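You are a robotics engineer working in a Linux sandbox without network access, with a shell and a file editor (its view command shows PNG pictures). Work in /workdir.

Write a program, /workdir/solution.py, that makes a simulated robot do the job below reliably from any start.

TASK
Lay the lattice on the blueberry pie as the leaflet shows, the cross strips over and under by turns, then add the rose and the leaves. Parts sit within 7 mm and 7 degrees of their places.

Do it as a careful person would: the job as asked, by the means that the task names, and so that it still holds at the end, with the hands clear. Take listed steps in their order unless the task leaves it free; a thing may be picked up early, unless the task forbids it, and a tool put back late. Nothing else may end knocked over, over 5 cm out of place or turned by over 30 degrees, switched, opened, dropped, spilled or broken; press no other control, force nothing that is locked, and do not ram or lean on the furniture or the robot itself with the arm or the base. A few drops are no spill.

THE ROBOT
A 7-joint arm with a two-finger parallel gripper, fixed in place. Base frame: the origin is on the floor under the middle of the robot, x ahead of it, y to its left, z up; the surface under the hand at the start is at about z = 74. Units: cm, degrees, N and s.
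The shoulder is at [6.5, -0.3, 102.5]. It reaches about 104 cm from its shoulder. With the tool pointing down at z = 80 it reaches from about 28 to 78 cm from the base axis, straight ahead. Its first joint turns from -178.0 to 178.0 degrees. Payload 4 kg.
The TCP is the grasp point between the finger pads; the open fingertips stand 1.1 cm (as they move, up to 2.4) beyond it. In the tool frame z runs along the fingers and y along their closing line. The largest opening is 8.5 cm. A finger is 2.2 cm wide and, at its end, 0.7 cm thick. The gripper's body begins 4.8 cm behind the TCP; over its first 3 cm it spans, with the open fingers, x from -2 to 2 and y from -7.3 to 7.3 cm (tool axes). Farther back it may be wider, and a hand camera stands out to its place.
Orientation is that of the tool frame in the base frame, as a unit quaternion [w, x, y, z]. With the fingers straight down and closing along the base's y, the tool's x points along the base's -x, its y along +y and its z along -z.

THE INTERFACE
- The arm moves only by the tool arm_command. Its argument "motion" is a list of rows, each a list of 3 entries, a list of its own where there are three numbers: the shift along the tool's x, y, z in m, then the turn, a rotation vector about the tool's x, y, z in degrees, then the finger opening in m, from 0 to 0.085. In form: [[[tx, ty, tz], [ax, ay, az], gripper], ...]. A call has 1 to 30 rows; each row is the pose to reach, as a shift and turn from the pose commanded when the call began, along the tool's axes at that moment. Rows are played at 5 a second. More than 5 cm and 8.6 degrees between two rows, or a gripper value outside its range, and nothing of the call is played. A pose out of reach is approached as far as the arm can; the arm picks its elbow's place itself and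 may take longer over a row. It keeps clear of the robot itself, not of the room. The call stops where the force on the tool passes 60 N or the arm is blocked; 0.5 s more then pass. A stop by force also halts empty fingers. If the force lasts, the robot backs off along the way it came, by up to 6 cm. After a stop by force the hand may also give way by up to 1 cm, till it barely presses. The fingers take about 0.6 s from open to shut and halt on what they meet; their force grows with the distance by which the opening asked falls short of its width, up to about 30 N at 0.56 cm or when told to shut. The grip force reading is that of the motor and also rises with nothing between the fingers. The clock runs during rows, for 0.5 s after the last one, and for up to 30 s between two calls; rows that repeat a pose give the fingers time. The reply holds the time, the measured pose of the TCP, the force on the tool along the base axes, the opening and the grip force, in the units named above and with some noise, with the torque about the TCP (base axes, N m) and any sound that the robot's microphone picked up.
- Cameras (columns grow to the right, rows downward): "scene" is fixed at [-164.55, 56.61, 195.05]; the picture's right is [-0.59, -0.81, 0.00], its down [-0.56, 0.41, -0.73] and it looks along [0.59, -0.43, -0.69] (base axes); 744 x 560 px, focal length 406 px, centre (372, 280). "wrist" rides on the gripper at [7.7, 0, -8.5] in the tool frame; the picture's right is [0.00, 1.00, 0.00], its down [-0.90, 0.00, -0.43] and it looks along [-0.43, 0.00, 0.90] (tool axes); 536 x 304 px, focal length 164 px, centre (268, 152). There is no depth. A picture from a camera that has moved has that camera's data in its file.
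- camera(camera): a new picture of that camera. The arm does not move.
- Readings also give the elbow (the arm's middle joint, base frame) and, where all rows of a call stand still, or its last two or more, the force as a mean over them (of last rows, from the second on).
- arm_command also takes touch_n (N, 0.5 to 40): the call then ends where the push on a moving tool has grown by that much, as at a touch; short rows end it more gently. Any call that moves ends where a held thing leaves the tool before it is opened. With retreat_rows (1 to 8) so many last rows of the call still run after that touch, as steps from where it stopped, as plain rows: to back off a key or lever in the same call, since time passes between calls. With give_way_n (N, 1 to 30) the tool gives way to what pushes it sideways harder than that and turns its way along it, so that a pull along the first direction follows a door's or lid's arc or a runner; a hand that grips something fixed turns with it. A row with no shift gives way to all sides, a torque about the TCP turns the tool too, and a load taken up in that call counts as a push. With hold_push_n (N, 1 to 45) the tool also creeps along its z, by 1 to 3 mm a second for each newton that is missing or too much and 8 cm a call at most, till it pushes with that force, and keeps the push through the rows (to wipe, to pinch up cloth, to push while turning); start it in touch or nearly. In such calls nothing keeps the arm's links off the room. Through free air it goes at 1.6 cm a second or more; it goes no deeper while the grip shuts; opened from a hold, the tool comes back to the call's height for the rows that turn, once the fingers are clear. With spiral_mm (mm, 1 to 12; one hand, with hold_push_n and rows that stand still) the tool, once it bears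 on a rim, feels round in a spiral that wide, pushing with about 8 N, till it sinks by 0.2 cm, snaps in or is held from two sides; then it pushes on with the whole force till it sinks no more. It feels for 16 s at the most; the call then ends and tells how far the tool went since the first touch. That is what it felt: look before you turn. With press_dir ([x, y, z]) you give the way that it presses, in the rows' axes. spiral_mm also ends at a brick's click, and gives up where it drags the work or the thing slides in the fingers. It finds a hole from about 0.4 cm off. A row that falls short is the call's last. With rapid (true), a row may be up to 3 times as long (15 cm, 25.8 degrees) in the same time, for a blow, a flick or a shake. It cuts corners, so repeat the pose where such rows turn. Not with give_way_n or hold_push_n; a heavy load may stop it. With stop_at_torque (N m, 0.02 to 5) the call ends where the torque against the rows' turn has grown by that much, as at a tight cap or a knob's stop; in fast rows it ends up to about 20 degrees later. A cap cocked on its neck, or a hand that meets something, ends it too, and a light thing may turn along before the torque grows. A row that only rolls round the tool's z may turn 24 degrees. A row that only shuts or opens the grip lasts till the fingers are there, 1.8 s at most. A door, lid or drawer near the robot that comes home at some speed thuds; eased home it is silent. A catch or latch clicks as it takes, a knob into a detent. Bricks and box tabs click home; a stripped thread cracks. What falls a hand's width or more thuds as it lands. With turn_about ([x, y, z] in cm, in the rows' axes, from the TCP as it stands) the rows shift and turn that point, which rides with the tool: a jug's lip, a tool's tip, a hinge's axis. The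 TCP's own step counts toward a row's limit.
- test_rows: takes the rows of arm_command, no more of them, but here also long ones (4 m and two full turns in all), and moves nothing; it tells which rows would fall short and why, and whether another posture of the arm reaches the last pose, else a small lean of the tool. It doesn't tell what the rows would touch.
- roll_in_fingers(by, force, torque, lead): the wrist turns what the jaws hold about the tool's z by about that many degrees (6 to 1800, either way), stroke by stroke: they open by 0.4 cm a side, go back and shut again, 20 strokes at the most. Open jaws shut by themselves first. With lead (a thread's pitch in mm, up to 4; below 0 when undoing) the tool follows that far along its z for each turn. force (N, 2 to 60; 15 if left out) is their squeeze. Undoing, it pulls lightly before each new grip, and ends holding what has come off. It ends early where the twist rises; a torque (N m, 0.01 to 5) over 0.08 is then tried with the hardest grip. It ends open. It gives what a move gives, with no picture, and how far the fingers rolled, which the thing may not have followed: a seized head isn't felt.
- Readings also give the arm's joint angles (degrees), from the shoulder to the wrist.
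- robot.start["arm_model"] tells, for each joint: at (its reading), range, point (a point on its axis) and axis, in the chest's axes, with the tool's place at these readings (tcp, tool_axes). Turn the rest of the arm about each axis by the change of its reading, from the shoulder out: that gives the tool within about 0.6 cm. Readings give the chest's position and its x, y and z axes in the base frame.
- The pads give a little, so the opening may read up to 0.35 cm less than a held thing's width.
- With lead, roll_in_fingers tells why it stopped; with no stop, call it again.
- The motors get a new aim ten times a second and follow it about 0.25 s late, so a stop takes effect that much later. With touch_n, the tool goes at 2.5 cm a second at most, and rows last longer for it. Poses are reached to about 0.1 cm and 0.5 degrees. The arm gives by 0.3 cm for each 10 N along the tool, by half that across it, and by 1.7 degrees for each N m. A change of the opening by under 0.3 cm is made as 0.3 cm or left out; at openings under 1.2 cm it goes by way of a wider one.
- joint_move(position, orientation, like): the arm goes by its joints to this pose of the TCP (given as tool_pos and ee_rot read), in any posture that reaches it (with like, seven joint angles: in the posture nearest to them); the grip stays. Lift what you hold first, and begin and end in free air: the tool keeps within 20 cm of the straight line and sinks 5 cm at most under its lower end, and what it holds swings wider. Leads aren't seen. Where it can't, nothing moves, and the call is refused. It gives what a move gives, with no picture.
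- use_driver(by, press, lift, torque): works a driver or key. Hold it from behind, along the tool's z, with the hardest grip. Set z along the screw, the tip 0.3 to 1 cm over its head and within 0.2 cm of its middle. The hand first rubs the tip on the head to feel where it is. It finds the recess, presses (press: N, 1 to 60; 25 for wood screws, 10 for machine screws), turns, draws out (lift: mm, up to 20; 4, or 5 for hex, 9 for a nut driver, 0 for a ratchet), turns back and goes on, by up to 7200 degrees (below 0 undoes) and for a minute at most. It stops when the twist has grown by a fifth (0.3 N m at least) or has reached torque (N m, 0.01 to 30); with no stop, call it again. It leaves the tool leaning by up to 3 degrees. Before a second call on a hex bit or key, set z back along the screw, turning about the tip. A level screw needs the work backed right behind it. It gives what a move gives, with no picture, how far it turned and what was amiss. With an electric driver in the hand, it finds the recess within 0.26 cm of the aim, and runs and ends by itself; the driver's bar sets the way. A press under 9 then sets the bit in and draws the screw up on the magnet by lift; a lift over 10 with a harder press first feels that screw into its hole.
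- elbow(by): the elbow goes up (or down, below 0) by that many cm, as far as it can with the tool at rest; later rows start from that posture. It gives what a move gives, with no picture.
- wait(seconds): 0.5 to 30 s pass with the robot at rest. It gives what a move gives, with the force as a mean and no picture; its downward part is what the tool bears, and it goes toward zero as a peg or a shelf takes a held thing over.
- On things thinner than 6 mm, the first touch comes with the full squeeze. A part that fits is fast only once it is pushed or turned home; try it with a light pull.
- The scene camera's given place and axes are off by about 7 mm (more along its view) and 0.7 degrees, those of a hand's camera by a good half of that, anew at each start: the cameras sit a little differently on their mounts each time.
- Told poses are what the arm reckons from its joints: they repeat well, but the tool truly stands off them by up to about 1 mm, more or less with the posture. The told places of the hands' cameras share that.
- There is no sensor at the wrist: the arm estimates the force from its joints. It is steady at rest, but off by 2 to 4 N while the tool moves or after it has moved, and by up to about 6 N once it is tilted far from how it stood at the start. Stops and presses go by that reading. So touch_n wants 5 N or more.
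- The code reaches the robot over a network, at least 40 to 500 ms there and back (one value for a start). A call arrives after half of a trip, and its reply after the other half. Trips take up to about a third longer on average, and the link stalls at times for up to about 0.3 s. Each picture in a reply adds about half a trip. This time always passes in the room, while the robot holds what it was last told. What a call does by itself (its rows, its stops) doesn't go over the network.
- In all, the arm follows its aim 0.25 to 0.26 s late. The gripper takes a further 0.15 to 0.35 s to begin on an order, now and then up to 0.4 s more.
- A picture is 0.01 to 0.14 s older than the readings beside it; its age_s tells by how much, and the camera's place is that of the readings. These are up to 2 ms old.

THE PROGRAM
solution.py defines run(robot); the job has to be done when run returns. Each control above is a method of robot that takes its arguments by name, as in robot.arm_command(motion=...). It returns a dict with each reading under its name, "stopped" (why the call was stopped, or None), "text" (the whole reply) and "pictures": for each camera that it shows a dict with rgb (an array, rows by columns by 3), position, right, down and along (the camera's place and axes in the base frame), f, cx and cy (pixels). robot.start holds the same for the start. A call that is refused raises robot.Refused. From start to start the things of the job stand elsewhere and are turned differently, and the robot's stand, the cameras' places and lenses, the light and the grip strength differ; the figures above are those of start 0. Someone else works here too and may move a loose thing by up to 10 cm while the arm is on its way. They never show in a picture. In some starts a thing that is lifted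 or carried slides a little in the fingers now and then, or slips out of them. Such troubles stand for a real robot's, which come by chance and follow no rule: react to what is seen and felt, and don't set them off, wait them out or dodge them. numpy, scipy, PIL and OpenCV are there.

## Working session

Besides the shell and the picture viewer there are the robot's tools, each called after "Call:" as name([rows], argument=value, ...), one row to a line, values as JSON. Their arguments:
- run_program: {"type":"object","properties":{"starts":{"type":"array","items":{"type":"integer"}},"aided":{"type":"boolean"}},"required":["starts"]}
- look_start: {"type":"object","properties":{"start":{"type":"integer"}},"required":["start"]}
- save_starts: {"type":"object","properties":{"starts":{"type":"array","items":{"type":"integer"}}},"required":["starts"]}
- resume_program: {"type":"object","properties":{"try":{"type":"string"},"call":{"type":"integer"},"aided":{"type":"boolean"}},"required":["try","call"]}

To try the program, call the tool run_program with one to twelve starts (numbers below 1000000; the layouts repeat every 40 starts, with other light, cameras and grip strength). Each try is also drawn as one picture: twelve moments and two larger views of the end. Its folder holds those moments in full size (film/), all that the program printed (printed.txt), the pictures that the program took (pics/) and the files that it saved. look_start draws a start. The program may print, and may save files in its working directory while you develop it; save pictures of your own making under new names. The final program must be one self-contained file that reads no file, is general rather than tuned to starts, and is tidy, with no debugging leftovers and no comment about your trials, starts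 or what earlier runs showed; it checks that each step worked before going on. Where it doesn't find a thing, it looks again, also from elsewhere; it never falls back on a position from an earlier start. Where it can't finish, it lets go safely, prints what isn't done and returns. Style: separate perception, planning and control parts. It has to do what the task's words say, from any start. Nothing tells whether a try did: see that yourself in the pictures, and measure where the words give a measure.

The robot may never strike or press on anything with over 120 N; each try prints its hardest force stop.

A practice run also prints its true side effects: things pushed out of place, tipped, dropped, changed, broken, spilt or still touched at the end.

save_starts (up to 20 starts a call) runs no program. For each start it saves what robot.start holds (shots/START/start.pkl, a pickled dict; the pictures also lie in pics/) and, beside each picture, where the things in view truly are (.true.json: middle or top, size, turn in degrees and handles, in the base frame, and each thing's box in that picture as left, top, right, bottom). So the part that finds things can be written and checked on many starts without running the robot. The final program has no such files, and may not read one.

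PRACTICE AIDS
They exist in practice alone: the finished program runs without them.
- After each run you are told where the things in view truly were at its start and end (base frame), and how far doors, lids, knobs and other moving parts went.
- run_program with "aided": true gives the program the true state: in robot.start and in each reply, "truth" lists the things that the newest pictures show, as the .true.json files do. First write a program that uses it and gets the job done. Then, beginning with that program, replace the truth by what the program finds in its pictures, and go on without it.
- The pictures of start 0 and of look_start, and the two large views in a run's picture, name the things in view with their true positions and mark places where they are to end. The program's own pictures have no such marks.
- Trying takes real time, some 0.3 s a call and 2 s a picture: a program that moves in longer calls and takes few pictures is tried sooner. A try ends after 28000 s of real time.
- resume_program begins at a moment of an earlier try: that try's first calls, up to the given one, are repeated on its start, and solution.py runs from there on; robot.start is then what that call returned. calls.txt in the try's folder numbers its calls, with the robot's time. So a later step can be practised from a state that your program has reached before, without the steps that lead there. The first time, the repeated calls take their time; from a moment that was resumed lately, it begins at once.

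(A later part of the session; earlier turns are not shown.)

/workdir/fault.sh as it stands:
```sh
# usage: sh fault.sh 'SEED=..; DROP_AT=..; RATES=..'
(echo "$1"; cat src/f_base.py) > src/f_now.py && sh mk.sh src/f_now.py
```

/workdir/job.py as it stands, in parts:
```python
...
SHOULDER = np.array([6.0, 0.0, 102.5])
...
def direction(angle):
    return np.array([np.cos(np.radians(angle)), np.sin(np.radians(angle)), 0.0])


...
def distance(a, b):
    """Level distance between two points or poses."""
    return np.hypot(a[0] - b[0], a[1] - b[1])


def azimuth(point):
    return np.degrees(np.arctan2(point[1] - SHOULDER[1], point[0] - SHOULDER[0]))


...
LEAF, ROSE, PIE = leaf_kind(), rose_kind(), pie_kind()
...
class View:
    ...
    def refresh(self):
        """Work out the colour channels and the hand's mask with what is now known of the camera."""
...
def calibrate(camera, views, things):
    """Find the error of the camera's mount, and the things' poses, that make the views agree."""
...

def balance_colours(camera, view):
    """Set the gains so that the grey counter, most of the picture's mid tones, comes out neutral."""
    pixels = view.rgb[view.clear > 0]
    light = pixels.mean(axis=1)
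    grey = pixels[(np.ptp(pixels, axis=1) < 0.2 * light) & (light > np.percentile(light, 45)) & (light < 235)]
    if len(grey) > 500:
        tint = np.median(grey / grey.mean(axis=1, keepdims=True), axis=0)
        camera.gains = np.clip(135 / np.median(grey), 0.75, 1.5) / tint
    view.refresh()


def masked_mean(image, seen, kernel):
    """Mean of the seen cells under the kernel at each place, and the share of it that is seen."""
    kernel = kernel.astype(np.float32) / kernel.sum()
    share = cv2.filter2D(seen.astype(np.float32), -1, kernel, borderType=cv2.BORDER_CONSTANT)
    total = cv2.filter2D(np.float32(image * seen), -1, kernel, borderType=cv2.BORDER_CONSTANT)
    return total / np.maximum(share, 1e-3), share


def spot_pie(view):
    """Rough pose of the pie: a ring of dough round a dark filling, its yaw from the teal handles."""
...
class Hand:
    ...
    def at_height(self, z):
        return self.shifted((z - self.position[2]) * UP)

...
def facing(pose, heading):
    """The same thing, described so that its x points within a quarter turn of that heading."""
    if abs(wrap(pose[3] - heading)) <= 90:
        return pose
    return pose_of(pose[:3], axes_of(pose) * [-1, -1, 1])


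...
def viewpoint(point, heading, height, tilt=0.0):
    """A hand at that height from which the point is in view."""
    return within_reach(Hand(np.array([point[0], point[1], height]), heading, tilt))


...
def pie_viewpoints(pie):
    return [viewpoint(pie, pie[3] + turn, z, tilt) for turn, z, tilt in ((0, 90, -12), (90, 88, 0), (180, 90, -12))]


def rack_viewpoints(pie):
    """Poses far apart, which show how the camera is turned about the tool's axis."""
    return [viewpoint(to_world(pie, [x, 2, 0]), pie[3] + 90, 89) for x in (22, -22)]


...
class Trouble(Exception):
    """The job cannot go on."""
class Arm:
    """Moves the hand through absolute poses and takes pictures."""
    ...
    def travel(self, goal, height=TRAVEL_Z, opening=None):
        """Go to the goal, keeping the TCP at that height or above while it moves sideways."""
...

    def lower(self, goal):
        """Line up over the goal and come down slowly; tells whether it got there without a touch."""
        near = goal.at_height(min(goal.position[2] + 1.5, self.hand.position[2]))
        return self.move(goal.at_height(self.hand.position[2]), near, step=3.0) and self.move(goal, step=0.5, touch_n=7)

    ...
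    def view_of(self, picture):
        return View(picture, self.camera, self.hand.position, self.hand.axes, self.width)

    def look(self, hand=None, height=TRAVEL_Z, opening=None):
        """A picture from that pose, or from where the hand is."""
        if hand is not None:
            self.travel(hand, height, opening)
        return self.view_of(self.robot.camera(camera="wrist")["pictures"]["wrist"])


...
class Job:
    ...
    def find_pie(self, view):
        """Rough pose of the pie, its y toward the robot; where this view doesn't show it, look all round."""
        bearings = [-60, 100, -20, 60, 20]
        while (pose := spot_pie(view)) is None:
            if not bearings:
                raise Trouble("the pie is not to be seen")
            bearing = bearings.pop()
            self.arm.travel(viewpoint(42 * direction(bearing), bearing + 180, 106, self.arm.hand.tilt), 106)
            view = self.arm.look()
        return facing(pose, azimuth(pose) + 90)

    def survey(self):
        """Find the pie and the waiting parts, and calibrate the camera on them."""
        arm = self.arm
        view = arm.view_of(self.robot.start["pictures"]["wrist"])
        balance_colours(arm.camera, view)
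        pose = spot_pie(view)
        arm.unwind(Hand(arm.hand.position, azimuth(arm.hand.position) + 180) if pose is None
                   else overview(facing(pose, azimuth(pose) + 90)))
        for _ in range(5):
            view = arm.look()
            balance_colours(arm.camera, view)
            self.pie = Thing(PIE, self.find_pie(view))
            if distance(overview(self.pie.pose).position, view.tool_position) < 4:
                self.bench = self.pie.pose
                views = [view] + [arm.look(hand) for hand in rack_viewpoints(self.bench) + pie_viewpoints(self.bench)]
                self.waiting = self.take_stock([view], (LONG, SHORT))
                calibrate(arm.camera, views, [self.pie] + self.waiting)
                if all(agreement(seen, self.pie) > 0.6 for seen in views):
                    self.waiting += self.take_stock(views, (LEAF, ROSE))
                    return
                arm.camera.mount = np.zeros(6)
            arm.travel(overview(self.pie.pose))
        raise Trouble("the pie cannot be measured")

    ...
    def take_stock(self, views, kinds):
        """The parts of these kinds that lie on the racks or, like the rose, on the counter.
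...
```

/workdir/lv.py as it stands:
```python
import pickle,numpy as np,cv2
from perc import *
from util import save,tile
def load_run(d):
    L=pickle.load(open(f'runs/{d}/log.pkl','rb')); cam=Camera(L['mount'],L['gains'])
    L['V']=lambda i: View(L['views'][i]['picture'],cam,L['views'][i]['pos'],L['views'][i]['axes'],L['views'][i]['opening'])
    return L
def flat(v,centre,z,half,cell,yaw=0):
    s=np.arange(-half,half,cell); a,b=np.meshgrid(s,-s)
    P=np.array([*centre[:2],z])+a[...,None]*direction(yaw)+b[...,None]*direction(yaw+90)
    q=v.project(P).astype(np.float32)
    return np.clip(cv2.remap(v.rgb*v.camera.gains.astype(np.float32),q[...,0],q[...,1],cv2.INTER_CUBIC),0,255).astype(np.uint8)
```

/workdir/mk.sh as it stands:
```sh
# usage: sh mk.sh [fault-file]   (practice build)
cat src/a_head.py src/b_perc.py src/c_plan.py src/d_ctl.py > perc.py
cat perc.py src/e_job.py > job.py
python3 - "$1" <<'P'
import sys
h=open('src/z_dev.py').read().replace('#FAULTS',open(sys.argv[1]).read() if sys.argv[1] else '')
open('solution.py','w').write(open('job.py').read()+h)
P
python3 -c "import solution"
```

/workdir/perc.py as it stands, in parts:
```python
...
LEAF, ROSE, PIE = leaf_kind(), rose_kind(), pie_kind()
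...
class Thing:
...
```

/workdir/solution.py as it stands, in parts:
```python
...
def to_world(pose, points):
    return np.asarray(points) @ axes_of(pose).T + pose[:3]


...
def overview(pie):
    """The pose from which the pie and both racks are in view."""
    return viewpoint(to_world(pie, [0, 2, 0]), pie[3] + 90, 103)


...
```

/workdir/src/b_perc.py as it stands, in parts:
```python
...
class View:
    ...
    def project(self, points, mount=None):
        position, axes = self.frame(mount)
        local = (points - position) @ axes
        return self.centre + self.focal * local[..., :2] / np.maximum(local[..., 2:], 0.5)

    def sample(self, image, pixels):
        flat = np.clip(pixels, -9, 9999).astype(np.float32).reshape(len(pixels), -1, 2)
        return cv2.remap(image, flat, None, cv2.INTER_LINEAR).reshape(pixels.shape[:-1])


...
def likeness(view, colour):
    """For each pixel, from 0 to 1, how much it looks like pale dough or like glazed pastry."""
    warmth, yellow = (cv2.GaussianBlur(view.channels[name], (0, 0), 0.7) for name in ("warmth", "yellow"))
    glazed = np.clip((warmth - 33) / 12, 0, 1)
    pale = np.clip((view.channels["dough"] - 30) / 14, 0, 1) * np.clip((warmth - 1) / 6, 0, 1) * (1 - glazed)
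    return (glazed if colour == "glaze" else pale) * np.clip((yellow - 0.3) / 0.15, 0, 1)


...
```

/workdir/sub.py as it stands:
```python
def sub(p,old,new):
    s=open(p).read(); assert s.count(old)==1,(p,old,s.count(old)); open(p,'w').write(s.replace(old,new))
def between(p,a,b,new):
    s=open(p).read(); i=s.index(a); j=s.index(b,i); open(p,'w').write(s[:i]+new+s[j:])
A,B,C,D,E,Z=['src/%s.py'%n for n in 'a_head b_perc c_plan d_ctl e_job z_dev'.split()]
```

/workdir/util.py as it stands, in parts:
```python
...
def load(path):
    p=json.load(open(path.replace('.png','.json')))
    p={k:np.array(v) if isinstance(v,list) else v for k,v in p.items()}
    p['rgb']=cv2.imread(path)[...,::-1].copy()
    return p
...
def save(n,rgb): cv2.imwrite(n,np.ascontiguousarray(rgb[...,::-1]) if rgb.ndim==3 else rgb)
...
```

View /workdir/v/a.png

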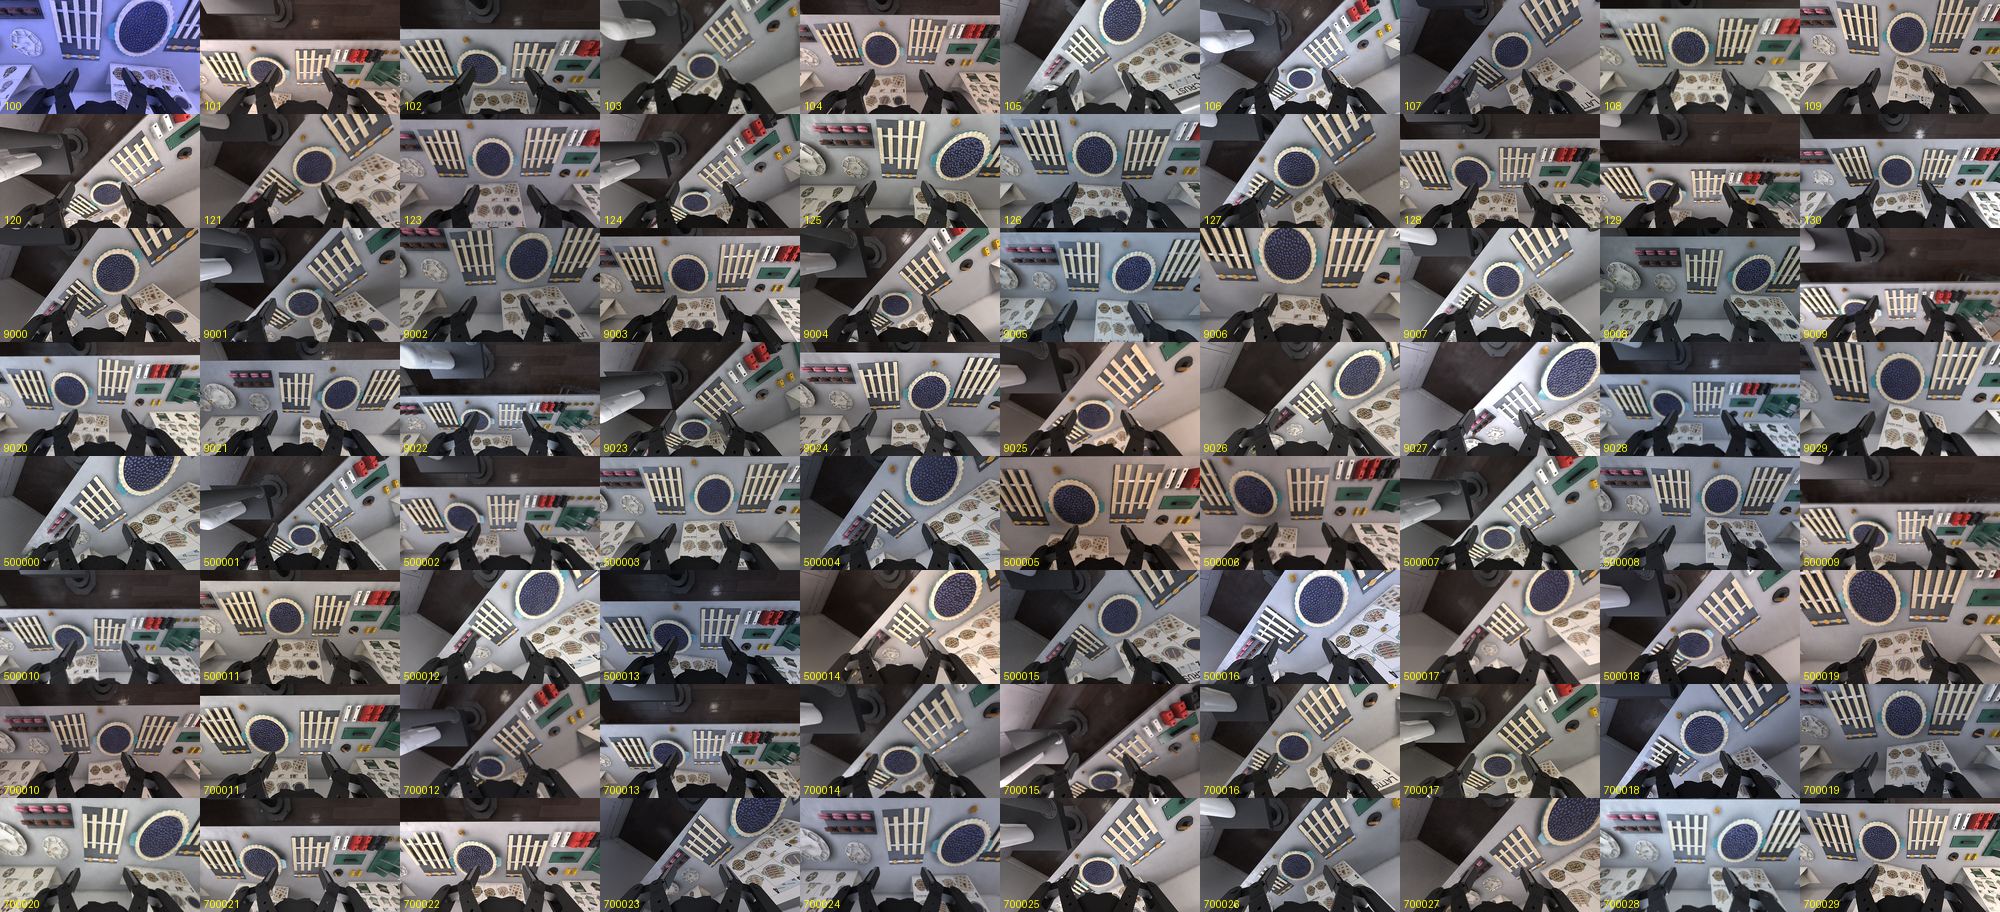

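```bash
cd /workdir && python3 - <<'E'
from sub import *
between(B,'def balance_colours(','def masked_mean(','''def balance_colours(camera, view):
    """Set the gains so that the grey counter, most of the picture's lighter half, comes out neutral."""
    pixels = view.rgb[view.clear > 0]
    light = pixels.mean(axis=1)
    usable = (light > np.percentile(light, 45)) & (pixels.max(axis=1) < 250)
    if usable.sum() > 500:
        tints, light = pixels[usable] / light[usable, None], light[usable]
        grey = np.ptp(tints / np.median(tints, axis=0), axis=1) < 0.2
        camera.gains = np.clip(135 / np.median(light[grey]), 0.75, 1.5) / np.median(tints[grey], axis=0)
    view.refresh()


''')
between(E,'        bearings = [-60, 100, -20, 60, 20]','        return facing(pose, azimuth(pose) + 90)','''        bearings = [20, 60, 100, -20, -60]
        while (pose := spot_pie(view)) is None:
            if not bearings:
                raise Trouble("the pie is not to be seen")
            bearing = bearings.pop(0)
            self.arm.swing(viewpoint(42 * direction(bearing), bearing + 180, 106, self.arm.hand.tilt))
            view = self.arm.look()
''')
sub(D,'''    def lower(self, goal):''','''    def swing(self, goal):
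        """Go to a high pose in an arc round the robot."""
        start, end = azimuth(self.hand.position), azimuth(goal.position)
        radius, height = distance(goal.position, SHOULDER), goal.position[2]
        for bearing in np.linspace(start, end, int(abs(end - start) / 40) + 2)[1:]:
            position = SHOULDER + radius * direction(bearing)
            self.travel(replace(goal, position=position, heading=goal.heading + bearing - end).at_height(height), height)

    def lower(self, goal):''')
sub(E,'''                views = [view] + [arm.look(hand) for hand in rack_viewpoints(self.bench) + pie_viewpoints(self.bench)]
''','''                rack_views = [arm.look(hand) for hand in rack_viewpoints(self.bench)]
                views = [view] + [arm.look(hand) for hand in pie_viewpoints(self.bench)]
''')
sub(E,'calibrate(arm.camera, views, [self.pie] + self.waiting)','calibrate(arm.camera, views + rack_views, [self.pie] + self.waiting)')
sub(E,'self.take_stock(views, (LEAF, ROSE))','self.take_stock(views + rack_views, (LEAF, ROSE))')
E
sh mk.sh; awk 'length>120' job.py; cat > t51.py <<'E'
from job import *
import job_v19 as O, pickle,glob,json
from PIL import Image, ImageDraw
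ims=[]
for d in sorted(glob.glob('shots/*'),key=lambda d:int(d[6:])):
    class R: start=pickle.load(open(d+'/start.pkl','rb'))
    a=Arm(R); v=a.view_of(R.start['pictures']['wrist']); balance_colours(a.camera,v); p=spot_pie(v)
    b=O.Arm(R); w=b.view_of(R.start['pictures']['wrist']); O.balance_colours(b.camera,w); q=O.spot_pie(w)
    if np.abs(a.camera.gains-b.camera.gains).max()>.025 or p is None or q is None: print(d,a.camera.gains.round(2),b.camera.gains.round(2),None if p is None else p[[0,1,3]].round(),None if q is None else q[[0,1,3]].round())
    if d[6:] in('100','9027','700023','9005'): ims.append(np.clip(v.rgb*a.camera.gains,0,255).astype(np.uint8))
Image.fromarray(np.vstack([np.hstack(ims[:2]),np.hstack(ims[2:])])).save('v/a.png')
E
python3 t51.py
```

```text
            self.travel(replace(goal, position=position, heading=goal.heading + bearing - end).at_height(height), height)
shots/0 [1.15 1.26 1.31] [1.2  1.31 1.36] [ 32.  48. 135.] [ 32.  48. 135.]
shots/1 [0.98 0.94 0.89] [0.96 0.92 0.87] [ 32.  49. 135.] [ 32.  49. 135.]
shots/7 [0.95 0.98 1.01] [0.97 1.   1.02] [ 31.  41. 136.] [ 31.  41. 136.]
shots/100 [1.03 0.98 0.61] [1. 1. 1.] [46.  6. 91.] None
shots/9001 [1.17 1.17 1.12] [1.14 1.14 1.1 ] [ 32.  48. 135.] [ 32.  48. 135.]
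shots/9005 [0.97 0.89 0.81] [0.9  0.86 0.83] [52. 12. 90.] [52. 13. 90.]
shots/9006 [0.91 0.94 0.95] [0.93 0.97 0.97] [46.  2. 89.] [46.  2. 89.]
shots/9022 [1.05 1.02 0.94] [0.97 0.95 0.89] [51. 12. 90.] [51. 12. 90.]
shots/9028 [1.06 0.96 0.85] [0.95 0.9  0.85] [46. 12. 90.] [46. 12. 90.]
shots/500005 [0.89 1.01 1.08] [0.96 1.07 1.12] [52. 12. 90.] [52. 12. 90.]
shots/500013 [1.11 1.03 0.91] [0.96 0.93 0.87] [51. 12. 90.] [51. 12. 90.]
shots/700013 [1.   0.99 0.93] [0.95 0.95 0.91] [51. 12. 90.] [51. 12. 90.]
shots/700018 [1.07 1.01 0.88] [0.95 0.93 0.85] [ 35.  37. 135.] [ 35.  37. 135.]
```

View /workdir/v/a.png

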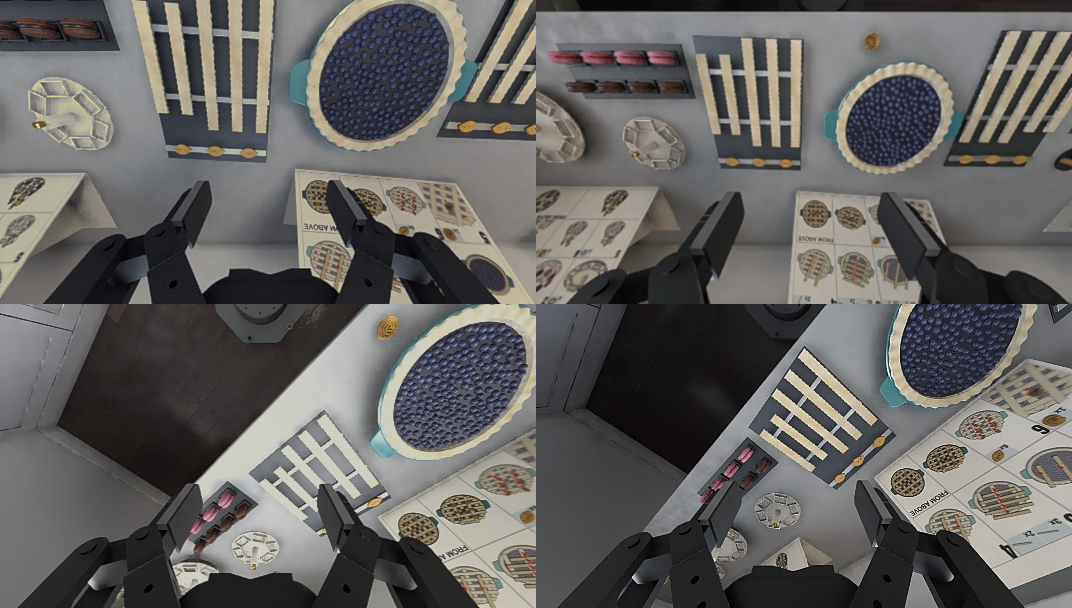

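```bash
cd /workdir && python3 - <<'E'
from sub import *
between(D,'    def swing(self, goal):','    def lower(self, goal):','')
sub(E,'bearings = [20, 60, 100, -20, -60]','bearings = [20, 60, 100, 60, 20, -20, -60]  # in short steps, which keep clear of the robot')
sub(E,'self.arm.swing(viewpoint(42 * direction(bearing), bearing + 180, 106, self.arm.hand.tilt))\n            view = self.arm.look()','view = self.arm.look(viewpoint(42 * direction(bearing), bearing + 180, 106, self.arm.hand.tilt), 106)')
E
sh mk.sh; awk 'length>120' job.py; sed -n '/def find_pie/,/def spot/p' job.py
```

```text
    def find_pie(self, view):
        """Rough pose of the pie, its y toward the robot; where this view doesn't show it, look all round."""
        bearings = [20, 60, 100, 60, 20, -20, -60]  # in short steps, which keep clear of the robot
        while (pose := spot_pie(view)) is None:
            if not bearings:
                raise Trouble("the pie is not to be seen")
            bearing = bearings.pop(0)
            view = self.arm.look(viewpoint(42 * direction(bearing), bearing + 180, 106, self.arm.hand.tilt), 106)
        return facing(pose, azimuth(pose) + 90)

    def survey(self):
        """Find the pie and the waiting parts, and calibrate the camera on them."""
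        arm = self.arm
        view = arm.view_of(self.robot.start["pictures"]["wrist"])
        balance_colours(arm.camera, view)
        pose = spot_pie(view)
        arm.unwind(Hand(arm.hand.position, azimuth(arm.hand.position) + 180) if pose is None
                   else overview(facing(pose, azimuth(pose) + 90)))
        for _ in range(5):
            view = arm.look()
            balance_colours(arm.camera, view)
            self.pie = Thing(PIE, self.find_pie(view))
            if distance(overview(self.pie.pose).position, view.tool_position) < 4:
                self.bench = self.pie.pose
                rack_views = [arm.look(hand) for hand in rack_viewpoints(self.bench)]
                views = [view] + [arm.look(hand) for hand in pie_viewpoints(self.bench)]
                self.waiting = self.take_stock([view], (LONG, SHORT))
                calibrate(arm.camera, views + rack_views, [self.pie] + self.waiting)
                if all(agreement(seen, self.pie) > 0.6 for seen in views):
                    self.waiting += self.take_stock(views + rack_views, (LEAF, ROSE))
                    return
                arm.camera.mount = np.zeros(6)
            arm.travel(overview(self.pie.pose))
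        raise Trouble("the pie cannot be measured")

    def spot(self, view, kinds, z, radius, least_seen):
```

Call:
run_program(starts=[100,9027,500016,700023,500013,500005,700022,9005], aided=true)

```text
start 100: the program ran to its end; ended at 415 s after 259 calls; force stops 0; side effects: none; picture: runs/031_start100/film.png
truly, at the start (base frame, cm): short frozen strip middle [43.3, -33.8, 75.2], turned -4.0 degrees; long frozen strip middle [43.9, -23.8, 75.2], turned -4.0 degrees; short frozen strip middle [43.6, -28.8, 75.2], turned -4.0 degrees; short frozen strip middle [39.2, 47.4, 75.2], turned -3.0 degrees; long frozen strip middle [44.3, -18.9, 75.2], turned -4.0 degrees; long frozen strip middle [44.6, -13.9, 75.2], turned -4.0 degrees; long frozen strip middle [38.8, 37.4, 75.2], turned -3.0 degrees; short frozen strip middle [39.0, 42.4, 75.2], turned -3.0 degrees; long frozen strip middle [38.6, 32.4, 75.2], turned -3.0 degrees; long frozen strip middle [38.3, 27.4, 75.2], turned -3.0 degrees; pastry leaf middle [55.9, 44.0, 75.2], turned -93.0 degrees; pastry leaf middle [55.6, 36.6, 75.2], turned -93.0 degrees; pastry leaf middle [55.2, 29.3, 75.2], turned -93.0 degrees; pastry leaf middle [61.2, -17.6, 75.2], turned -94.0 degrees; pastry leaf middle [60.7, -25.0, 75.2], turned -94.0 degrees; pastry leaf middle [60.2, -32.4, 75.2], turned -94.0 degrees
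truly, at the end (base frame, cm): short frozen strip middle [55.3, 6.6, 79.5], turned 90.0 degrees; long frozen strip middle [46.6, 2.1, 80.0], turned 0.0 degrees; short frozen strip middle [46.5, -2.3, 79.0], turned 0.0 degrees; short frozen strip middle [37.7, 6.5, 79.5], turned 90.0 degrees; long frozen strip middle [51.0, 6.5, 79.5], turned 89.0 degrees; long frozen strip middle [46.5, 6.6, 79.0], turned 0.0 degrees; long frozen strip middle [46.5, 10.9, 80.0], turned 0.0 degrees; short frozen strip middle [46.5, 15.4, 79.0], turned 0.0 degrees; long frozen strip middle [42.1, 6.5, 79.5], turned 90.0 degrees; long frozen strip middle [46.5, 6.7, 79.5], turned 90.0 degrees; pastry leaf middle [46.6, 2.2, 80.5], turned -89.0 degrees; pastry leaf middle [53.2, 2.1, 80.5], turned 147.0 degrees; pastry leaf middle [40.0, 10.9, 80.5], turned 148.0 degrees; pastry leaf middle [40.0, 2.1, 80.5], turned 34.0 degrees; pastry leaf middle [53.1, 10.9, 80.5], turned 34.0 degrees; pastry leaf middle [46.5, 11.0, 80.5], turned 91.0 degrees
The lattice, the rose and the leaves are in place.
 | cpu 19 pics 78

start 9027: the program ran to its end; ended at 357 s after 260 calls; force stops 0; side effects: none; picture: runs/031_start9027/film.png
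truly, at the start (base frame, cm): short frozen strip middle [69.1, 8.0, 75.2], turned 43.0 degrees; long frozen strip middle [62.3, 15.3, 75.2], turned 43.0 degrees; short frozen strip middle [65.7, 11.6, 75.2], turned 43.0 degrees; short frozen strip middle [10.9, 64.5, 75.2], turned 44.0 degrees; long frozen strip middle [59.0, 19.0, 75.2], turned 43.0 degrees; long frozen strip middle [55.6, 22.6, 75.2], turned 43.0 degrees; long frozen strip middle [17.9, 57.4, 75.2], turned 44.0 degrees; short frozen strip middle [14.4, 60.9, 75.2], turned 44.0 degrees; long frozen strip middle [21.4, 53.8, 75.2], turned 44.0 degrees; long frozen strip middle [24.9, 50.2, 75.2], turned 44.0 degrees; pastry leaf middle [24.7, 74.4, 75.2], turned -46.0 degrees; pastry leaf middle [29.9, 69.1, 75.2], turned -46.0 degrees; pastry leaf middle [35.1, 63.8, 75.2], turned -46.0 degrees; pastry leaf middle [69.7, 32.1, 75.2], turned -47.0 degrees; pastry rose middle [31.8, 24.1, 74.7], turned 18.0 degrees; pink macaron middle [67.7, -7.4, 76.5], turned -45.0 degrees
truly, at the end (base frame, cm): short frozen strip middle [48.7, 43.7, 79.5], turned 135.0 degrees; long frozen strip middle [45.6, 34.4, 80.0], turned 45.0 degrees; short frozen strip middle [48.7, 31.3, 79.0], turned 45.0 degrees; short frozen strip middle [36.3, 31.4, 79.5], turned 135.0 degrees; long frozen strip middle [45.6, 40.6, 79.5], turned 135.0 degrees; long frozen strip middle [42.4, 37.5, 79.0], turned 45.0 degrees; long frozen strip middle [39.3, 40.6, 80.0], turned 45.0 degrees; short frozen strip middle [36.2, 43.8, 79.0], turned 45.0 degrees; long frozen strip middle [39.3, 34.5, 79.5], turned 135.0 degrees; long frozen strip middle [42.4, 37.5, 79.5], turned 135.0 degrees; pastry leaf middle [45.5, 34.4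, 80.5], turned 135.0 degrees; pastry leaf middle [44.0, 45.3, 80.5], turned -101.0 degrees; pastry leaf middle [34.7, 36.0, 80.5], turned -167.0 degrees; pastry leaf middle [40.8, 29.9, 80.5], turned 79.0 degrees; pastry leaf middle [50.2, 39.1, 80.5], turned 14.0 degrees; pastry leaf middle [39.4, 40.6, 80.5], turned 135.0 degrees
The lattice, the rose and the leaves are in place.
 | cpu 19 pics 78

start 500016: the program ran to its end; ended at 360 s after 258 calls; force stops 0; side effects: none; picture: runs/031_start500016/film.png
truly, at the start (base frame, cm): short frozen strip middle [60.8, 4.1, 75.2], turned 50.0 degrees; long frozen strip middle [53.2, 10.6, 75.2], turned 50.0 degrees; short frozen strip middle [57.0, 7.3, 75.2], turned 50.0 degrees; short frozen strip middle [2.1, 62.6, 75.2], turned 44.0 degrees; long frozen strip middle [49.4, 13.8, 75.2], turned 50.0 degrees; long frozen strip middle [45.6, 17.1, 75.2], turned 50.0 degrees; long frozen strip middle [9.0, 55.4, 75.2], turned 44.0 degrees; short frozen strip middle [5.6, 59.0, 75.2], turned 44.0 degrees; long frozen strip middle [12.5, 51.8, 75.2], turned 44.0 degrees; long frozen strip middle [16.0, 48.2, 75.2], turned 44.0 degrees; pastry leaf middle [16.0, 72.4, 75.2], turned -46.0 degrees; pastry leaf middle [21.1, 67.1, 75.2], turned -46.0 degrees; pastry leaf middle [26.3, 61.8, 75.2], turned -46.0 degrees; pastry leaf middle [58.5, 28.2, 75.2], turned -40.0 degrees; pastry leaf middle [64.1, 23.4, 75.2], turned -40.0 degrees; pastry leaf middle [69.7, 18.6, 75.2], turned -40.0 degrees
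truly, at the end (base frame, cm): short frozen strip middle [29.2, 31.3, 79.5], turned 136.0 degrees; long frozen strip middle [38.5, 34.4, 80.0], turned 45.0 degrees; short frozen strip middle [41.6, 31.4, 79.0], turned 45.0 degrees; short frozen strip middle [41.5, 43.8, 79.5], turned 135.0 degrees; long frozen strip middle [32.3, 34.4, 79.5], turned 135.0 degrees; long frozen strip middle [35.3, 37.6, 79.5], turned 135.0 degrees; long frozen strip middle [32.3, 40.6, 80.0], turned 45.0 degrees; short frozen strip middle [29.2, 43.8, 79.0], turned 45.0 degrees; long frozen strip middle [38.4, 40.7, 79.5], turned 135.0 degrees; long frozen strip middle [35.3, 37.5, 79.0], turned 45.0 degrees; pastry leaf middle [38.4, 34.4, 80.5], turned -44.0 degrees; pastry leaf middle [32.2, 40.7, 80.5], turned -43.0 degrees; pastry leaf middle [37.0, 45.4, 80.5], turned -102.0 degrees; pastry leaf middle [27.6, 35.9, 80.5], turned 12.0 degrees; pastry leaf middle [33.9, 29.9, 80.5], turned 78.0 degrees; pastry leaf middle [43.1, 39.1, 80.5], turned 11.0 degrees
The lattice, the rose and the leaves are in place.
 | cpu 18 pics 78

start 700023: the program ran to its end; ended at 350 s after 258 calls; force stops 0; side effects: none; picture: runs/031_start700023/film.png
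truly, at the start (base frame, cm): short frozen strip middle [60.4, 4.1, 75.2], turned 51.0 degrees; long frozen strip middle [52.6, 10.4, 75.2], turned 51.0 degrees; short frozen strip middle [56.5, 7.2, 75.2], turned 51.0 degrees; short frozen strip middle [2.9, 60.7, 75.2], turned 46.0 degrees; long frozen strip middle [48.7, 13.6, 75.2], turned 51.0 degrees; long frozen strip middle [44.9, 16.7, 75.2], turned 51.0 degrees; long frozen strip middle [10.1, 53.7, 75.2], turned 46.0 degrees; short frozen strip middle [6.5, 57.2, 75.2], turned 46.0 degrees; long frozen strip middle [13.6, 50.2, 75.2], turned 46.0 degrees; long frozen strip middle [17.2, 46.7, 75.2], turned 46.0 degrees; pastry leaf middle [16.6, 70.9, 75.2], turned -44.0 degrees; pastry leaf middle [21.8, 65.7, 75.2], turned -44.0 degrees; pastry leaf middle [27.1, 60.6, 75.2], turned -44.0 degrees; pastry leaf middle [57.5, 28.1, 75.2], turned -39.0 degrees; pastry leaf middle [63.2, 23.4, 75.2], turned -39.0 degrees; pastry leaf middle [69.0, 18.7, 75.2], turned -39.0 degrees
truly, at the end (base frame, cm): short frozen strip middle [29.2, 31.3, 79.5], turned 135.0 degrees; long frozen strip middle [38.5, 34.4, 80.0], turned 45.0 degrees; short frozen strip middle [41.6, 31.3, 79.0], turned 45.0 degrees; short frozen strip middle [41.5, 43.8, 79.5], turned 135.0 degrees; long frozen strip middle [32.2, 34.4, 79.5], turned 135.0 degrees; long frozen strip middle [35.4, 37.4, 79.5], turned 135.0 degrees; long frozen strip middle [32.2, 40.6, 80.0], turned 45.0 degrees; short frozen strip middle [29.2, 43.8, 79.0], turned 45.0 degrees; long frozen strip middle [38.6, 40.7, 79.5], turned 135.0 degrees; long frozen strip middle [35.4, 37.5, 79.0], turned 45.0 degrees; pastry leaf middle [38.5, 34.5, 80.5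], turned -46.0 degrees; pastry leaf middle [32.3, 40.7, 80.5], turned -47.0 degrees; pastry leaf middle [37.0, 45.4, 80.5], turned -100.0 degrees; pastry leaf middle [27.7, 36.0, 80.5], turned 10.0 degrees; pastry leaf middle [33.9, 29.8, 80.5], turned 81.0 degrees; pastry leaf middle [43.2, 39.1, 80.5], turned 14.0 degrees
The lattice, the rose and the leaves are in place.
 | cpu 19 pics 78

start 500013: the program ran to its end; ended at 353 s after 267 calls; force stops 0; side effects: none; picture: runs/031_start500013/film.png
truly, at the start (base frame, cm): short frozen strip middle [50.2, -27.9, 75.2], turned 0.0 degrees; long frozen strip middle [50.2, -17.9, 75.2], turned 0.0 degrees; short frozen strip middle [50.2, -22.9, 75.2], turned 0.0 degrees; short frozen strip middle [45.6, 51.6, 75.2], turned -1.0 degrees; long frozen strip middle [50.3, -12.9, 75.2], turned 0.0 degrees; long frozen strip middle [50.3, -7.9, 75.2], turned 0.0 degrees; long frozen strip middle [45.5, 41.6, 75.2], turned -1.0 degrees; short frozen strip middle [45.5, 46.6, 75.2], turned -1.0 degrees; long frozen strip middle [45.4, 36.6, 75.2], turned -1.0 degrees; long frozen strip middle [45.4, 31.6, 75.2], turned -1.0 degrees; pastry leaf middle [62.3, 41.4, 75.2], turned -91.0 degrees; pastry leaf middle [62.2, 34.0, 75.2], turned -91.0 degrees; pastry leaf middle [67.1, -10.5, 75.2], turned -90.0 degrees; pastry leaf middle [67.0, -17.9, 75.2], turned -90.0 degrees; pastry leaf middle [67.0, -25.3, 75.2], turned -90.0 degrees; pastry rose middle [32.8, 16.5, 74.7], turned 33.0 degrees
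truly, at the end (base frame, cm): short frozen strip middle [60.3, 11.5, 79.5], turned 90.0 degrees; long frozen strip middle [51.6, 7.1, 80.0], turned 0.0 degrees; short frozen strip middle [51.5, 2.6, 79.0], turned 0.0 degrees; short frozen strip middle [42.8, 11.6, 79.5], turned 90.0 degrees; long frozen strip middle [55.9, 11.5, 79.5], turned 90.0 degrees; long frozen strip middle [51.6, 11.4, 79.0], turned 0.0 degrees; long frozen strip middle [51.7, 15.8, 80.0], turned 0.0 degrees; short frozen strip middle [51.6, 20.3, 79.0], turned 0.0 degrees; long frozen strip middle [47.2, 11.5, 79.5], turned 90.0 degrees; long frozen strip middle [51.6, 11.5, 79.5], turned 90.0 degrees; pastry leaf middle [51.6, 7.1, 80.5], turned -89.0 degrees; pastry leaf middle [51.5, 16.0, 80.5], turned -92.0 degrees; pastry leaf middle [58.2, 15.9, 80.5], turned -147.0 degrees; pastry leaf middle [44.9, 7.1, 80.5], turned 34.0 degrees; pastry leaf middle [44.9, 16.0, 80.5], turned -34.0 degrees; pastry leaf middle [58.0, 7.2, 80.5], turned -33.0 degrees
The lattice, the rose and the leaves are in place.
search@67 exam@68 search@73 exam@74 | cpu 20 pics 82

start 500005: the program ran to its end; ended at 378 s after 257 calls; force stops 0; side effects: none; picture: runs/031_start500005/film.png
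truly, at the start (base frame, cm): short frozen strip middle [45.6, -30.9, 75.2], turned -2.0 degrees; long frozen strip middle [45.9, -20.9, 75.2], turned -2.0 degrees; short frozen strip middle [45.8, -25.9, 75.2], turned -2.0 degrees; short frozen strip middle [44.9, 52.7, 75.2], turned -1.0 degrees; long frozen strip middle [46.1, -15.9, 75.2], turned -2.0 degrees; long frozen strip middle [46.2, -10.9, 75.2], turned -2.0 degrees; long frozen strip middle [44.8, 42.7, 75.2], turned -1.0 degrees; short frozen strip middle [44.8, 47.7, 75.2], turned -1.0 degrees; long frozen strip middle [44.7, 37.7, 75.2], turned -1.0 degrees; long frozen strip middle [44.7, 32.7, 75.2], turned -1.0 degrees; pastry leaf middle [61.6, 50.0, 75.2], turned -91.0 degrees; pastry leaf middle [61.6, 42.6, 75.2], turned -91.0 degrees; pastry leaf middle [61.5, 35.2, 75.2], turned -91.0 degrees; pastry leaf middle [62.9, -13.9, 75.2], turned -92.0 degrees; pastry leaf middle [62.7, -21.3, 75.2], turned -92.0 degrees; pastry leaf middle [62.5, -28.7, 75.2], turned -92.0 degrees
truly, at the end (base frame, cm): short frozen strip middle [42.7, 11.5, 79.5], turned 90.0 degrees; long frozen strip middle [51.6, 7.0, 80.0], turned -1.0 degrees; short frozen strip middle [51.6, 2.6, 79.0], turned 0.0 degrees; short frozen strip middle [60.3, 11.5, 79.5], turned 90.0 degrees; long frozen strip middle [47.2, 11.5, 79.5], turned 90.0 degrees; long frozen strip middle [51.6, 11.5, 79.5], turned 90.0 degrees; long frozen strip middle [51.5, 15.9, 80.0], turned 0.0 degrees; short frozen strip middle [51.6, 20.3, 79.0], turned 0.0 degrees; long frozen strip middle [55.9, 11.6, 79.5], turned 90.0 degrees; long frozen strip middle [51.5, 11.5, 79.0], turned 0.0 degrees; pastry leaf middle [51.5, 7.1, 80.5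], turned -92.0 degrees; pastry leaf middle [51.5, 15.9, 80.5], turned -91.0 degrees; pastry leaf middle [58.1, 7.0, 80.5], turned 145.0 degrees; pastry leaf middle [44.9, 15.8, 80.5], turned -32.0 degrees; pastry leaf middle [44.9, 7.1, 80.5], turned 36.0 degrees; pastry leaf middle [58.2, 15.8, 80.5], turned 36.0 degrees
The lattice, the rose and the leaves are in place.
 | cpu 19 pics 78

start 700022: the program ran to its end; ended at 386 s after 257 calls; force stops 0; side effects: none; picture: runs/031_start700022/film.png
truly, at the start (base frame, cm): short frozen strip middle [46.5, -29.1, 75.2], turned 1.0 degrees; long frozen strip middle [46.3, -19.1, 75.2], turned 1.0 degrees; short frozen strip middle [46.4, -24.1, 75.2], turned 1.0 degrees; short frozen strip middle [47.9, 52.5, 75.2], turned 0.0 degrees; long frozen strip middle [46.2, -14.1, 75.2], turned 1.0 degrees; long frozen strip middle [46.1, -9.1, 75.2], turned 1.0 degrees; long frozen strip middle [47.9, 42.5, 75.2], turned 0.0 degrees; short frozen strip middle [47.9, 47.5, 75.2], turned 0.0 degrees; long frozen strip middle [47.9, 37.5, 75.2], turned 0.0 degrees; long frozen strip middle [47.9, 32.5, 75.2], turned 0.0 degrees; pastry leaf middle [64.7, 49.9, 75.2], turned -90.0 degrees; pastry leaf middle [64.7, 42.5, 75.2], turned -90.0 degrees; pastry leaf middle [64.7, 35.1, 75.2], turned -90.0 degrees; pastry leaf middle [63.0, -11.3, 75.2], turned -89.0 degrees; pastry leaf middle [63.1, -18.7, 75.2], turned -89.0 degrees; pastry leaf middle [63.3, -26.1, 75.2], turned -89.0 degrees
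truly, at the end (base frame, cm): short frozen strip middle [60.3, 11.6, 79.5], turned 90.0 degrees; long frozen strip middle [51.6, 7.2, 80.0], turned 0.0 degrees; short frozen strip middle [51.7, 2.8, 79.0], turned 0.0 degrees; short frozen strip middle [42.7, 11.6, 79.5], turned 90.0 degrees; long frozen strip middle [47.1, 11.6, 79.5], turned 90.0 degrees; long frozen strip middle [51.5, 11.6, 79.0], turned 0.0 degrees; long frozen strip middle [51.5, 15.9, 80.0], turned 0.0 degrees; short frozen strip middle [51.7, 20.3, 79.0], turned 0.0 degrees; long frozen strip middle [56.0, 11.5, 79.5], turned 90.0 degrees; long frozen strip middle [51.5, 11.5, 79.5], turned 90.0 degrees; pastry leaf middle [51.6, 7.2, 80.5], turned -92.0 degrees; pastry leaf middle [51.5, 16.0, 80.5], turned -89.0 degrees; pastry leaf middle [58.2, 7.1, 80.5], turned 145.0 degrees; pastry leaf middle [45.1, 15.9, 80.5], turned -32.0 degrees; pastry leaf middle [44.9, 7.3, 80.5], turned 33.0 degrees; pastry leaf middle [58.2, 16.0, 80.5], turned 35.0 degrees
The lattice, the rose and the leaves are in place.
 | cpu 19 pics 78

start 9005: the program ran to its end; ended at 359 s after 261 calls; force stops 0; side effects: none; picture: runs/031_start9005/film.png
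truly, at the start (base frame, cm): short frozen strip middle [45.6, -30.9, 75.2], turned -2.0 degrees; long frozen strip middle [45.9, -20.9, 75.2], turned -2.0 degrees; short frozen strip middle [45.8, -25.9, 75.2], turned -2.0 degrees; short frozen strip middle [44.9, 52.7, 75.2], turned -1.0 degrees; long frozen strip middle [46.1, -15.9, 75.2], turned -2.0 degrees; long frozen strip middle [46.2, -10.9, 75.2], turned -2.0 degrees; long frozen strip middle [44.8, 42.7, 75.2], turned -1.0 degrees; short frozen strip middle [44.8, 47.7, 75.2], turned -1.0 degrees; long frozen strip middle [44.7, 37.7, 75.2], turned -1.0 degrees; long frozen strip middle [44.7, 32.7, 75.2], turned -1.0 degrees; pastry leaf middle [61.6, 50.0, 75.2], turned -91.0 degrees; pastry leaf middle [61.6, 42.6, 75.2], turned -91.0 degrees; pastry leaf middle [61.5, 35.2, 75.2], turned -91.0 degrees; pastry leaf middle [62.9, -13.9, 75.2], turned -92.0 degrees; pastry leaf middle [62.7, -21.3, 75.2], turned -92.0 degrees; pastry leaf middle [62.5, -28.7, 75.2], turned -92.0 degrees
truly, at the end (base frame, cm): short frozen strip middle [42.7, 11.5, 79.5], turned 90.0 degrees; long frozen strip middle [51.5, 7.0, 80.0], turned 0.0 degrees; short frozen strip middle [51.6, 2.6, 79.0], turned -1.0 degrees; short frozen strip middle [60.2, 11.5, 79.5], turned 90.0 degrees; long frozen strip middle [47.1, 11.5, 79.5], turned 90.0 degrees; long frozen strip middle [51.5, 11.5, 79.5], turned 90.0 degrees; long frozen strip middle [51.5, 15.9, 80.0], turned 1.0 degrees; short frozen strip middle [51.6, 20.2, 79.0], turned 0.0 degrees; long frozen strip middle [55.9, 11.5, 79.5], turned 90.0 degrees; long frozen strip middle [51.5, 11.5, 79.0], turned 0.0 degrees; pastry leaf middle [51.6, 7.1, 80.5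], turned -90.0 degrees; pastry leaf middle [51.6, 15.9, 80.5], turned -92.0 degrees; pastry leaf middle [58.2, 7.0, 80.5], turned 145.0 degrees; pastry leaf middle [44.9, 15.8, 80.5], turned -32.0 degrees; pastry leaf middle [45.0, 7.0, 80.5], turned 35.0 degrees; pastry leaf middle [58.2, 15.9, 80.5], turned 34.0 degrees
The lattice, the rose and the leaves are in place.
pie@46 | cpu 19 pics 80
```

```bash
cd /workdir; grep -h '^mount' runs/031_*/log.txt | cut -c1-150; sed -n 1,3p runs/031_start500013/log.txt | cut -c1-260; grep -B3 -A3 'PIE MOVED' runs/031_start9005/log.txt | cut -c1-140; python3 - <<'E'
from lv import *
import glob
from PIL import Image
L=load_run('031_start500013'); p=Thing(PIE,L['pie']); print(L['gains'].round(2))
v=L['V'](1)
Image.fromarray(np.vstack([np.clip(v.rgb*L['gains'],0,255),np.dstack([likeness(v,'glaze')*255]*3)]).astype(np.uint8)).resize((1072,1216)).save('v/a.png')
for d in sorted(glob.glob('runs/031_*')):
    L=load_run(d[5:]); v=L['V'](1); T=L['views'][1]['truth']; out=[]
    for nm,dz in (('leaf',.25),('strip',.25)):
        P=np.array([t['centre'] for t in T if nm in t['name'] and 'leaflet' not in t['name']])+[0,0,dz]
        if len(P): w=v.sample(cv2.GaussianBlur(v.channels['warmth'],(0,0),1.2),v.project(P)[:,None])[:,0]; out.append('%s %.0f..%.0f'%(nm,w.min(),w.max()))
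    print(d[14:],*out)
E
```

```text
mount [-0.08 0.23 -0.18 0.16 0.06 0.45] pie [46.48 6.50 78.80 90.02 0.00 0.00] stock loloshloshloshloloshlelelelelelero views 7
mount [0.09 0.01 -0.45 0.24 -0.10 0.40] pie [51.49 11.46 78.80 89.98 0.00 0.00] stock lololoshshshshlolololelelelelelero views 7
mount [-0.01 0.41 -0.03 -0.32 -0.01 0.10] pie [51.54 11.43 78.80 89.91 0.00 0.00] stock loshloshloloshloloshlelelerole views 7
mount [-0.14 0.30 0.04 0.35 0.26 0.08] pie [35.36 37.56 78.80 135.14 0.00 0.00] stock shloloshlololoshshlolelelelelelero views 7
mount [-0.29 0.09 -0.56 -0.26 0.28 0.32] pie [51.58 11.63 78.80 90.04 0.00 0.00] stock loshloloshshshlolololelelerolelele views 7
mount [0.39 0.39 -0.27 -0.23 0.32 0.14] pie [35.44 37.53 78.80 135.05 0.00 0.00] stock loshloloshloshloloshlelelerolelele views 7
mount [-0.43 -0.15 1.60 0.21 -0.13 -0.20] pie [51.49 11.52 78.80 90.00 0.00 0.00] stock shshshshlololololololelelelelelero views 7
mount [0.62 0.20 -0.08 -0.07 -0.17 0.32] pie [42.43 37.53 78.80 134.97 0.00 0.00] stock shshlolololoshloshlolelelelelerole views 7
   spot #1 z75.5 [('lo', 51, -18, 0), ('sh', 51, -23, 0), ('lo', 51, -13, 0), ('sh', 46, 51, 0), ('lo', 46, 41, 0), ('lo', 46, 31, 0), ('sh', 51, -28, 0), ('lo', 51, -8, 0), ('lo', 46, 36, 0), ('sh', 46, 46, 0)]
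   spot #1 z75.5 [('le', 62, 49, 90), ('le', 62, 41, 90), ('le', 62, 34, 90), ('ro', 33, 16, 0), ('le', 66, -25, 75)]
mount [-0.01 0.41 -0.03 -0.32 -0.01 0.10] pie [51.54 11.43 78.80 89.91 0.00 0.00] stock loshloshloloshloloshlelelerole views 7
   grasp tilt -0 twist -48 stretch 57.9 depth 0.80 open 3.8 pinch 2.11
   hand #44 same | exp true -0.08 0.11 0.00 0.5 t0 f1.1
   hand #45 same | exp true -0.04 0.03 -0.02 0.8 t0 f0.9
   PIE MOVED [51.54 11.51 78.80 89.92 0.00 0.00]
   locate #48 [51.50 15.91 80.30 180.61 0.00 0.00] sup 1.00/57 true -0.00 0.01 0.00 0.4 t0
   DONE true 0.04 0.01 0.00 1.1 t0
== rose rose 0 0 call 156 t 219.8
[1.21 1.13 0.99]
100 leaf 69..74 strip 24..28
500005 leaf 70..76 strip 19..24
500013 leaf 0..76 strip 25..29
500016 leaf 69..75 strip 21..25
700022 leaf 61..79 strip 16..21
700023 leaf 66..78 strip 24..28
9005 leaf 58..78 strip 24..26
9027 leaf 69..74 strip 16..21
```

View /workdir/v/a.png

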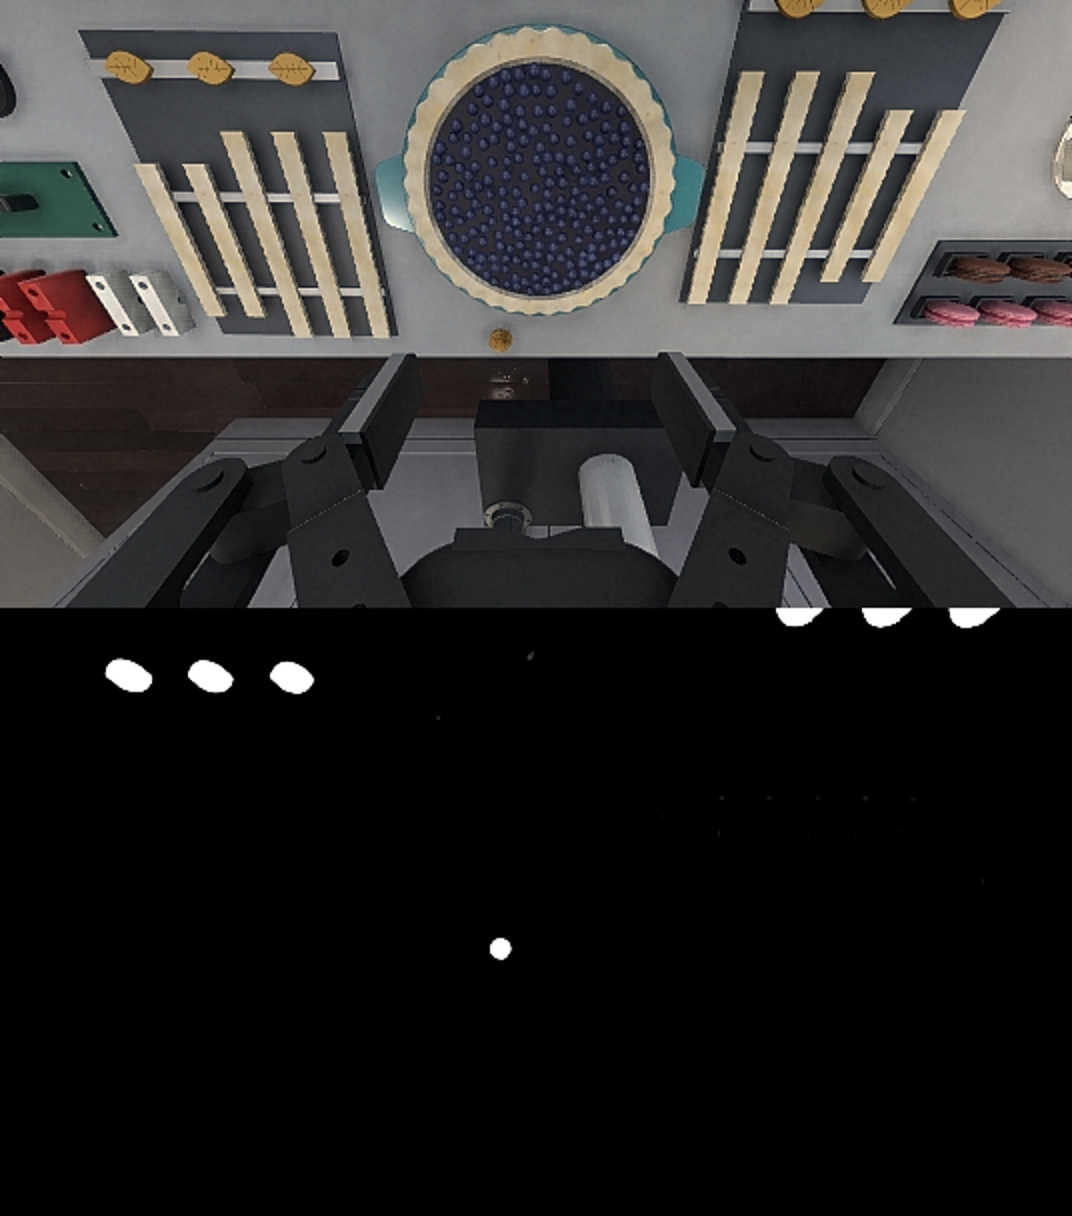

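```bash
cd /workdir && python3 - <<'E'
from sub import *
sub(C,'return viewpoint(to_world(pie, [0, 2, 0]), pie[3] + 90, 103)','return viewpoint(to_world(pie, [0, 2, 0]), pie[3] + 90, 106)')
E
head -1 src/f_now.py; grep -m1 -n 'RATES=' runs/022_start42/solution.py; sh fault.sh "$(grep -m1 'RATES=' runs/022_start42/solution.py | sed -E 's/SEED=[0-9]+/SEED=77/')" && grep -m1 'RATES=' solution.py
```

```text
SEED=5; DROP_AT=(0.1,0.95); RATES=dict(strip=dict(slide=.2,miss=.15,moved=.15,pie=.25),deco=dict(slide=.2,miss=.2,moved=.15,pie=.2))
1348:SEED=5; DROP_AT=(0.1,0.95); RATES=dict(strip=dict(slide=.2,miss=.15,moved=.15,pie=.25),deco=dict(slide=.2,miss=.2,moved=.15,pie=.2))
SEED=77; DROP_AT=(0.1,0.95); RATES=dict(strip=dict(slide=.2,miss=.15,moved=.15,pie=.25),deco=dict(slide=.2,miss=.2,moved=.15,pie=.2))
```

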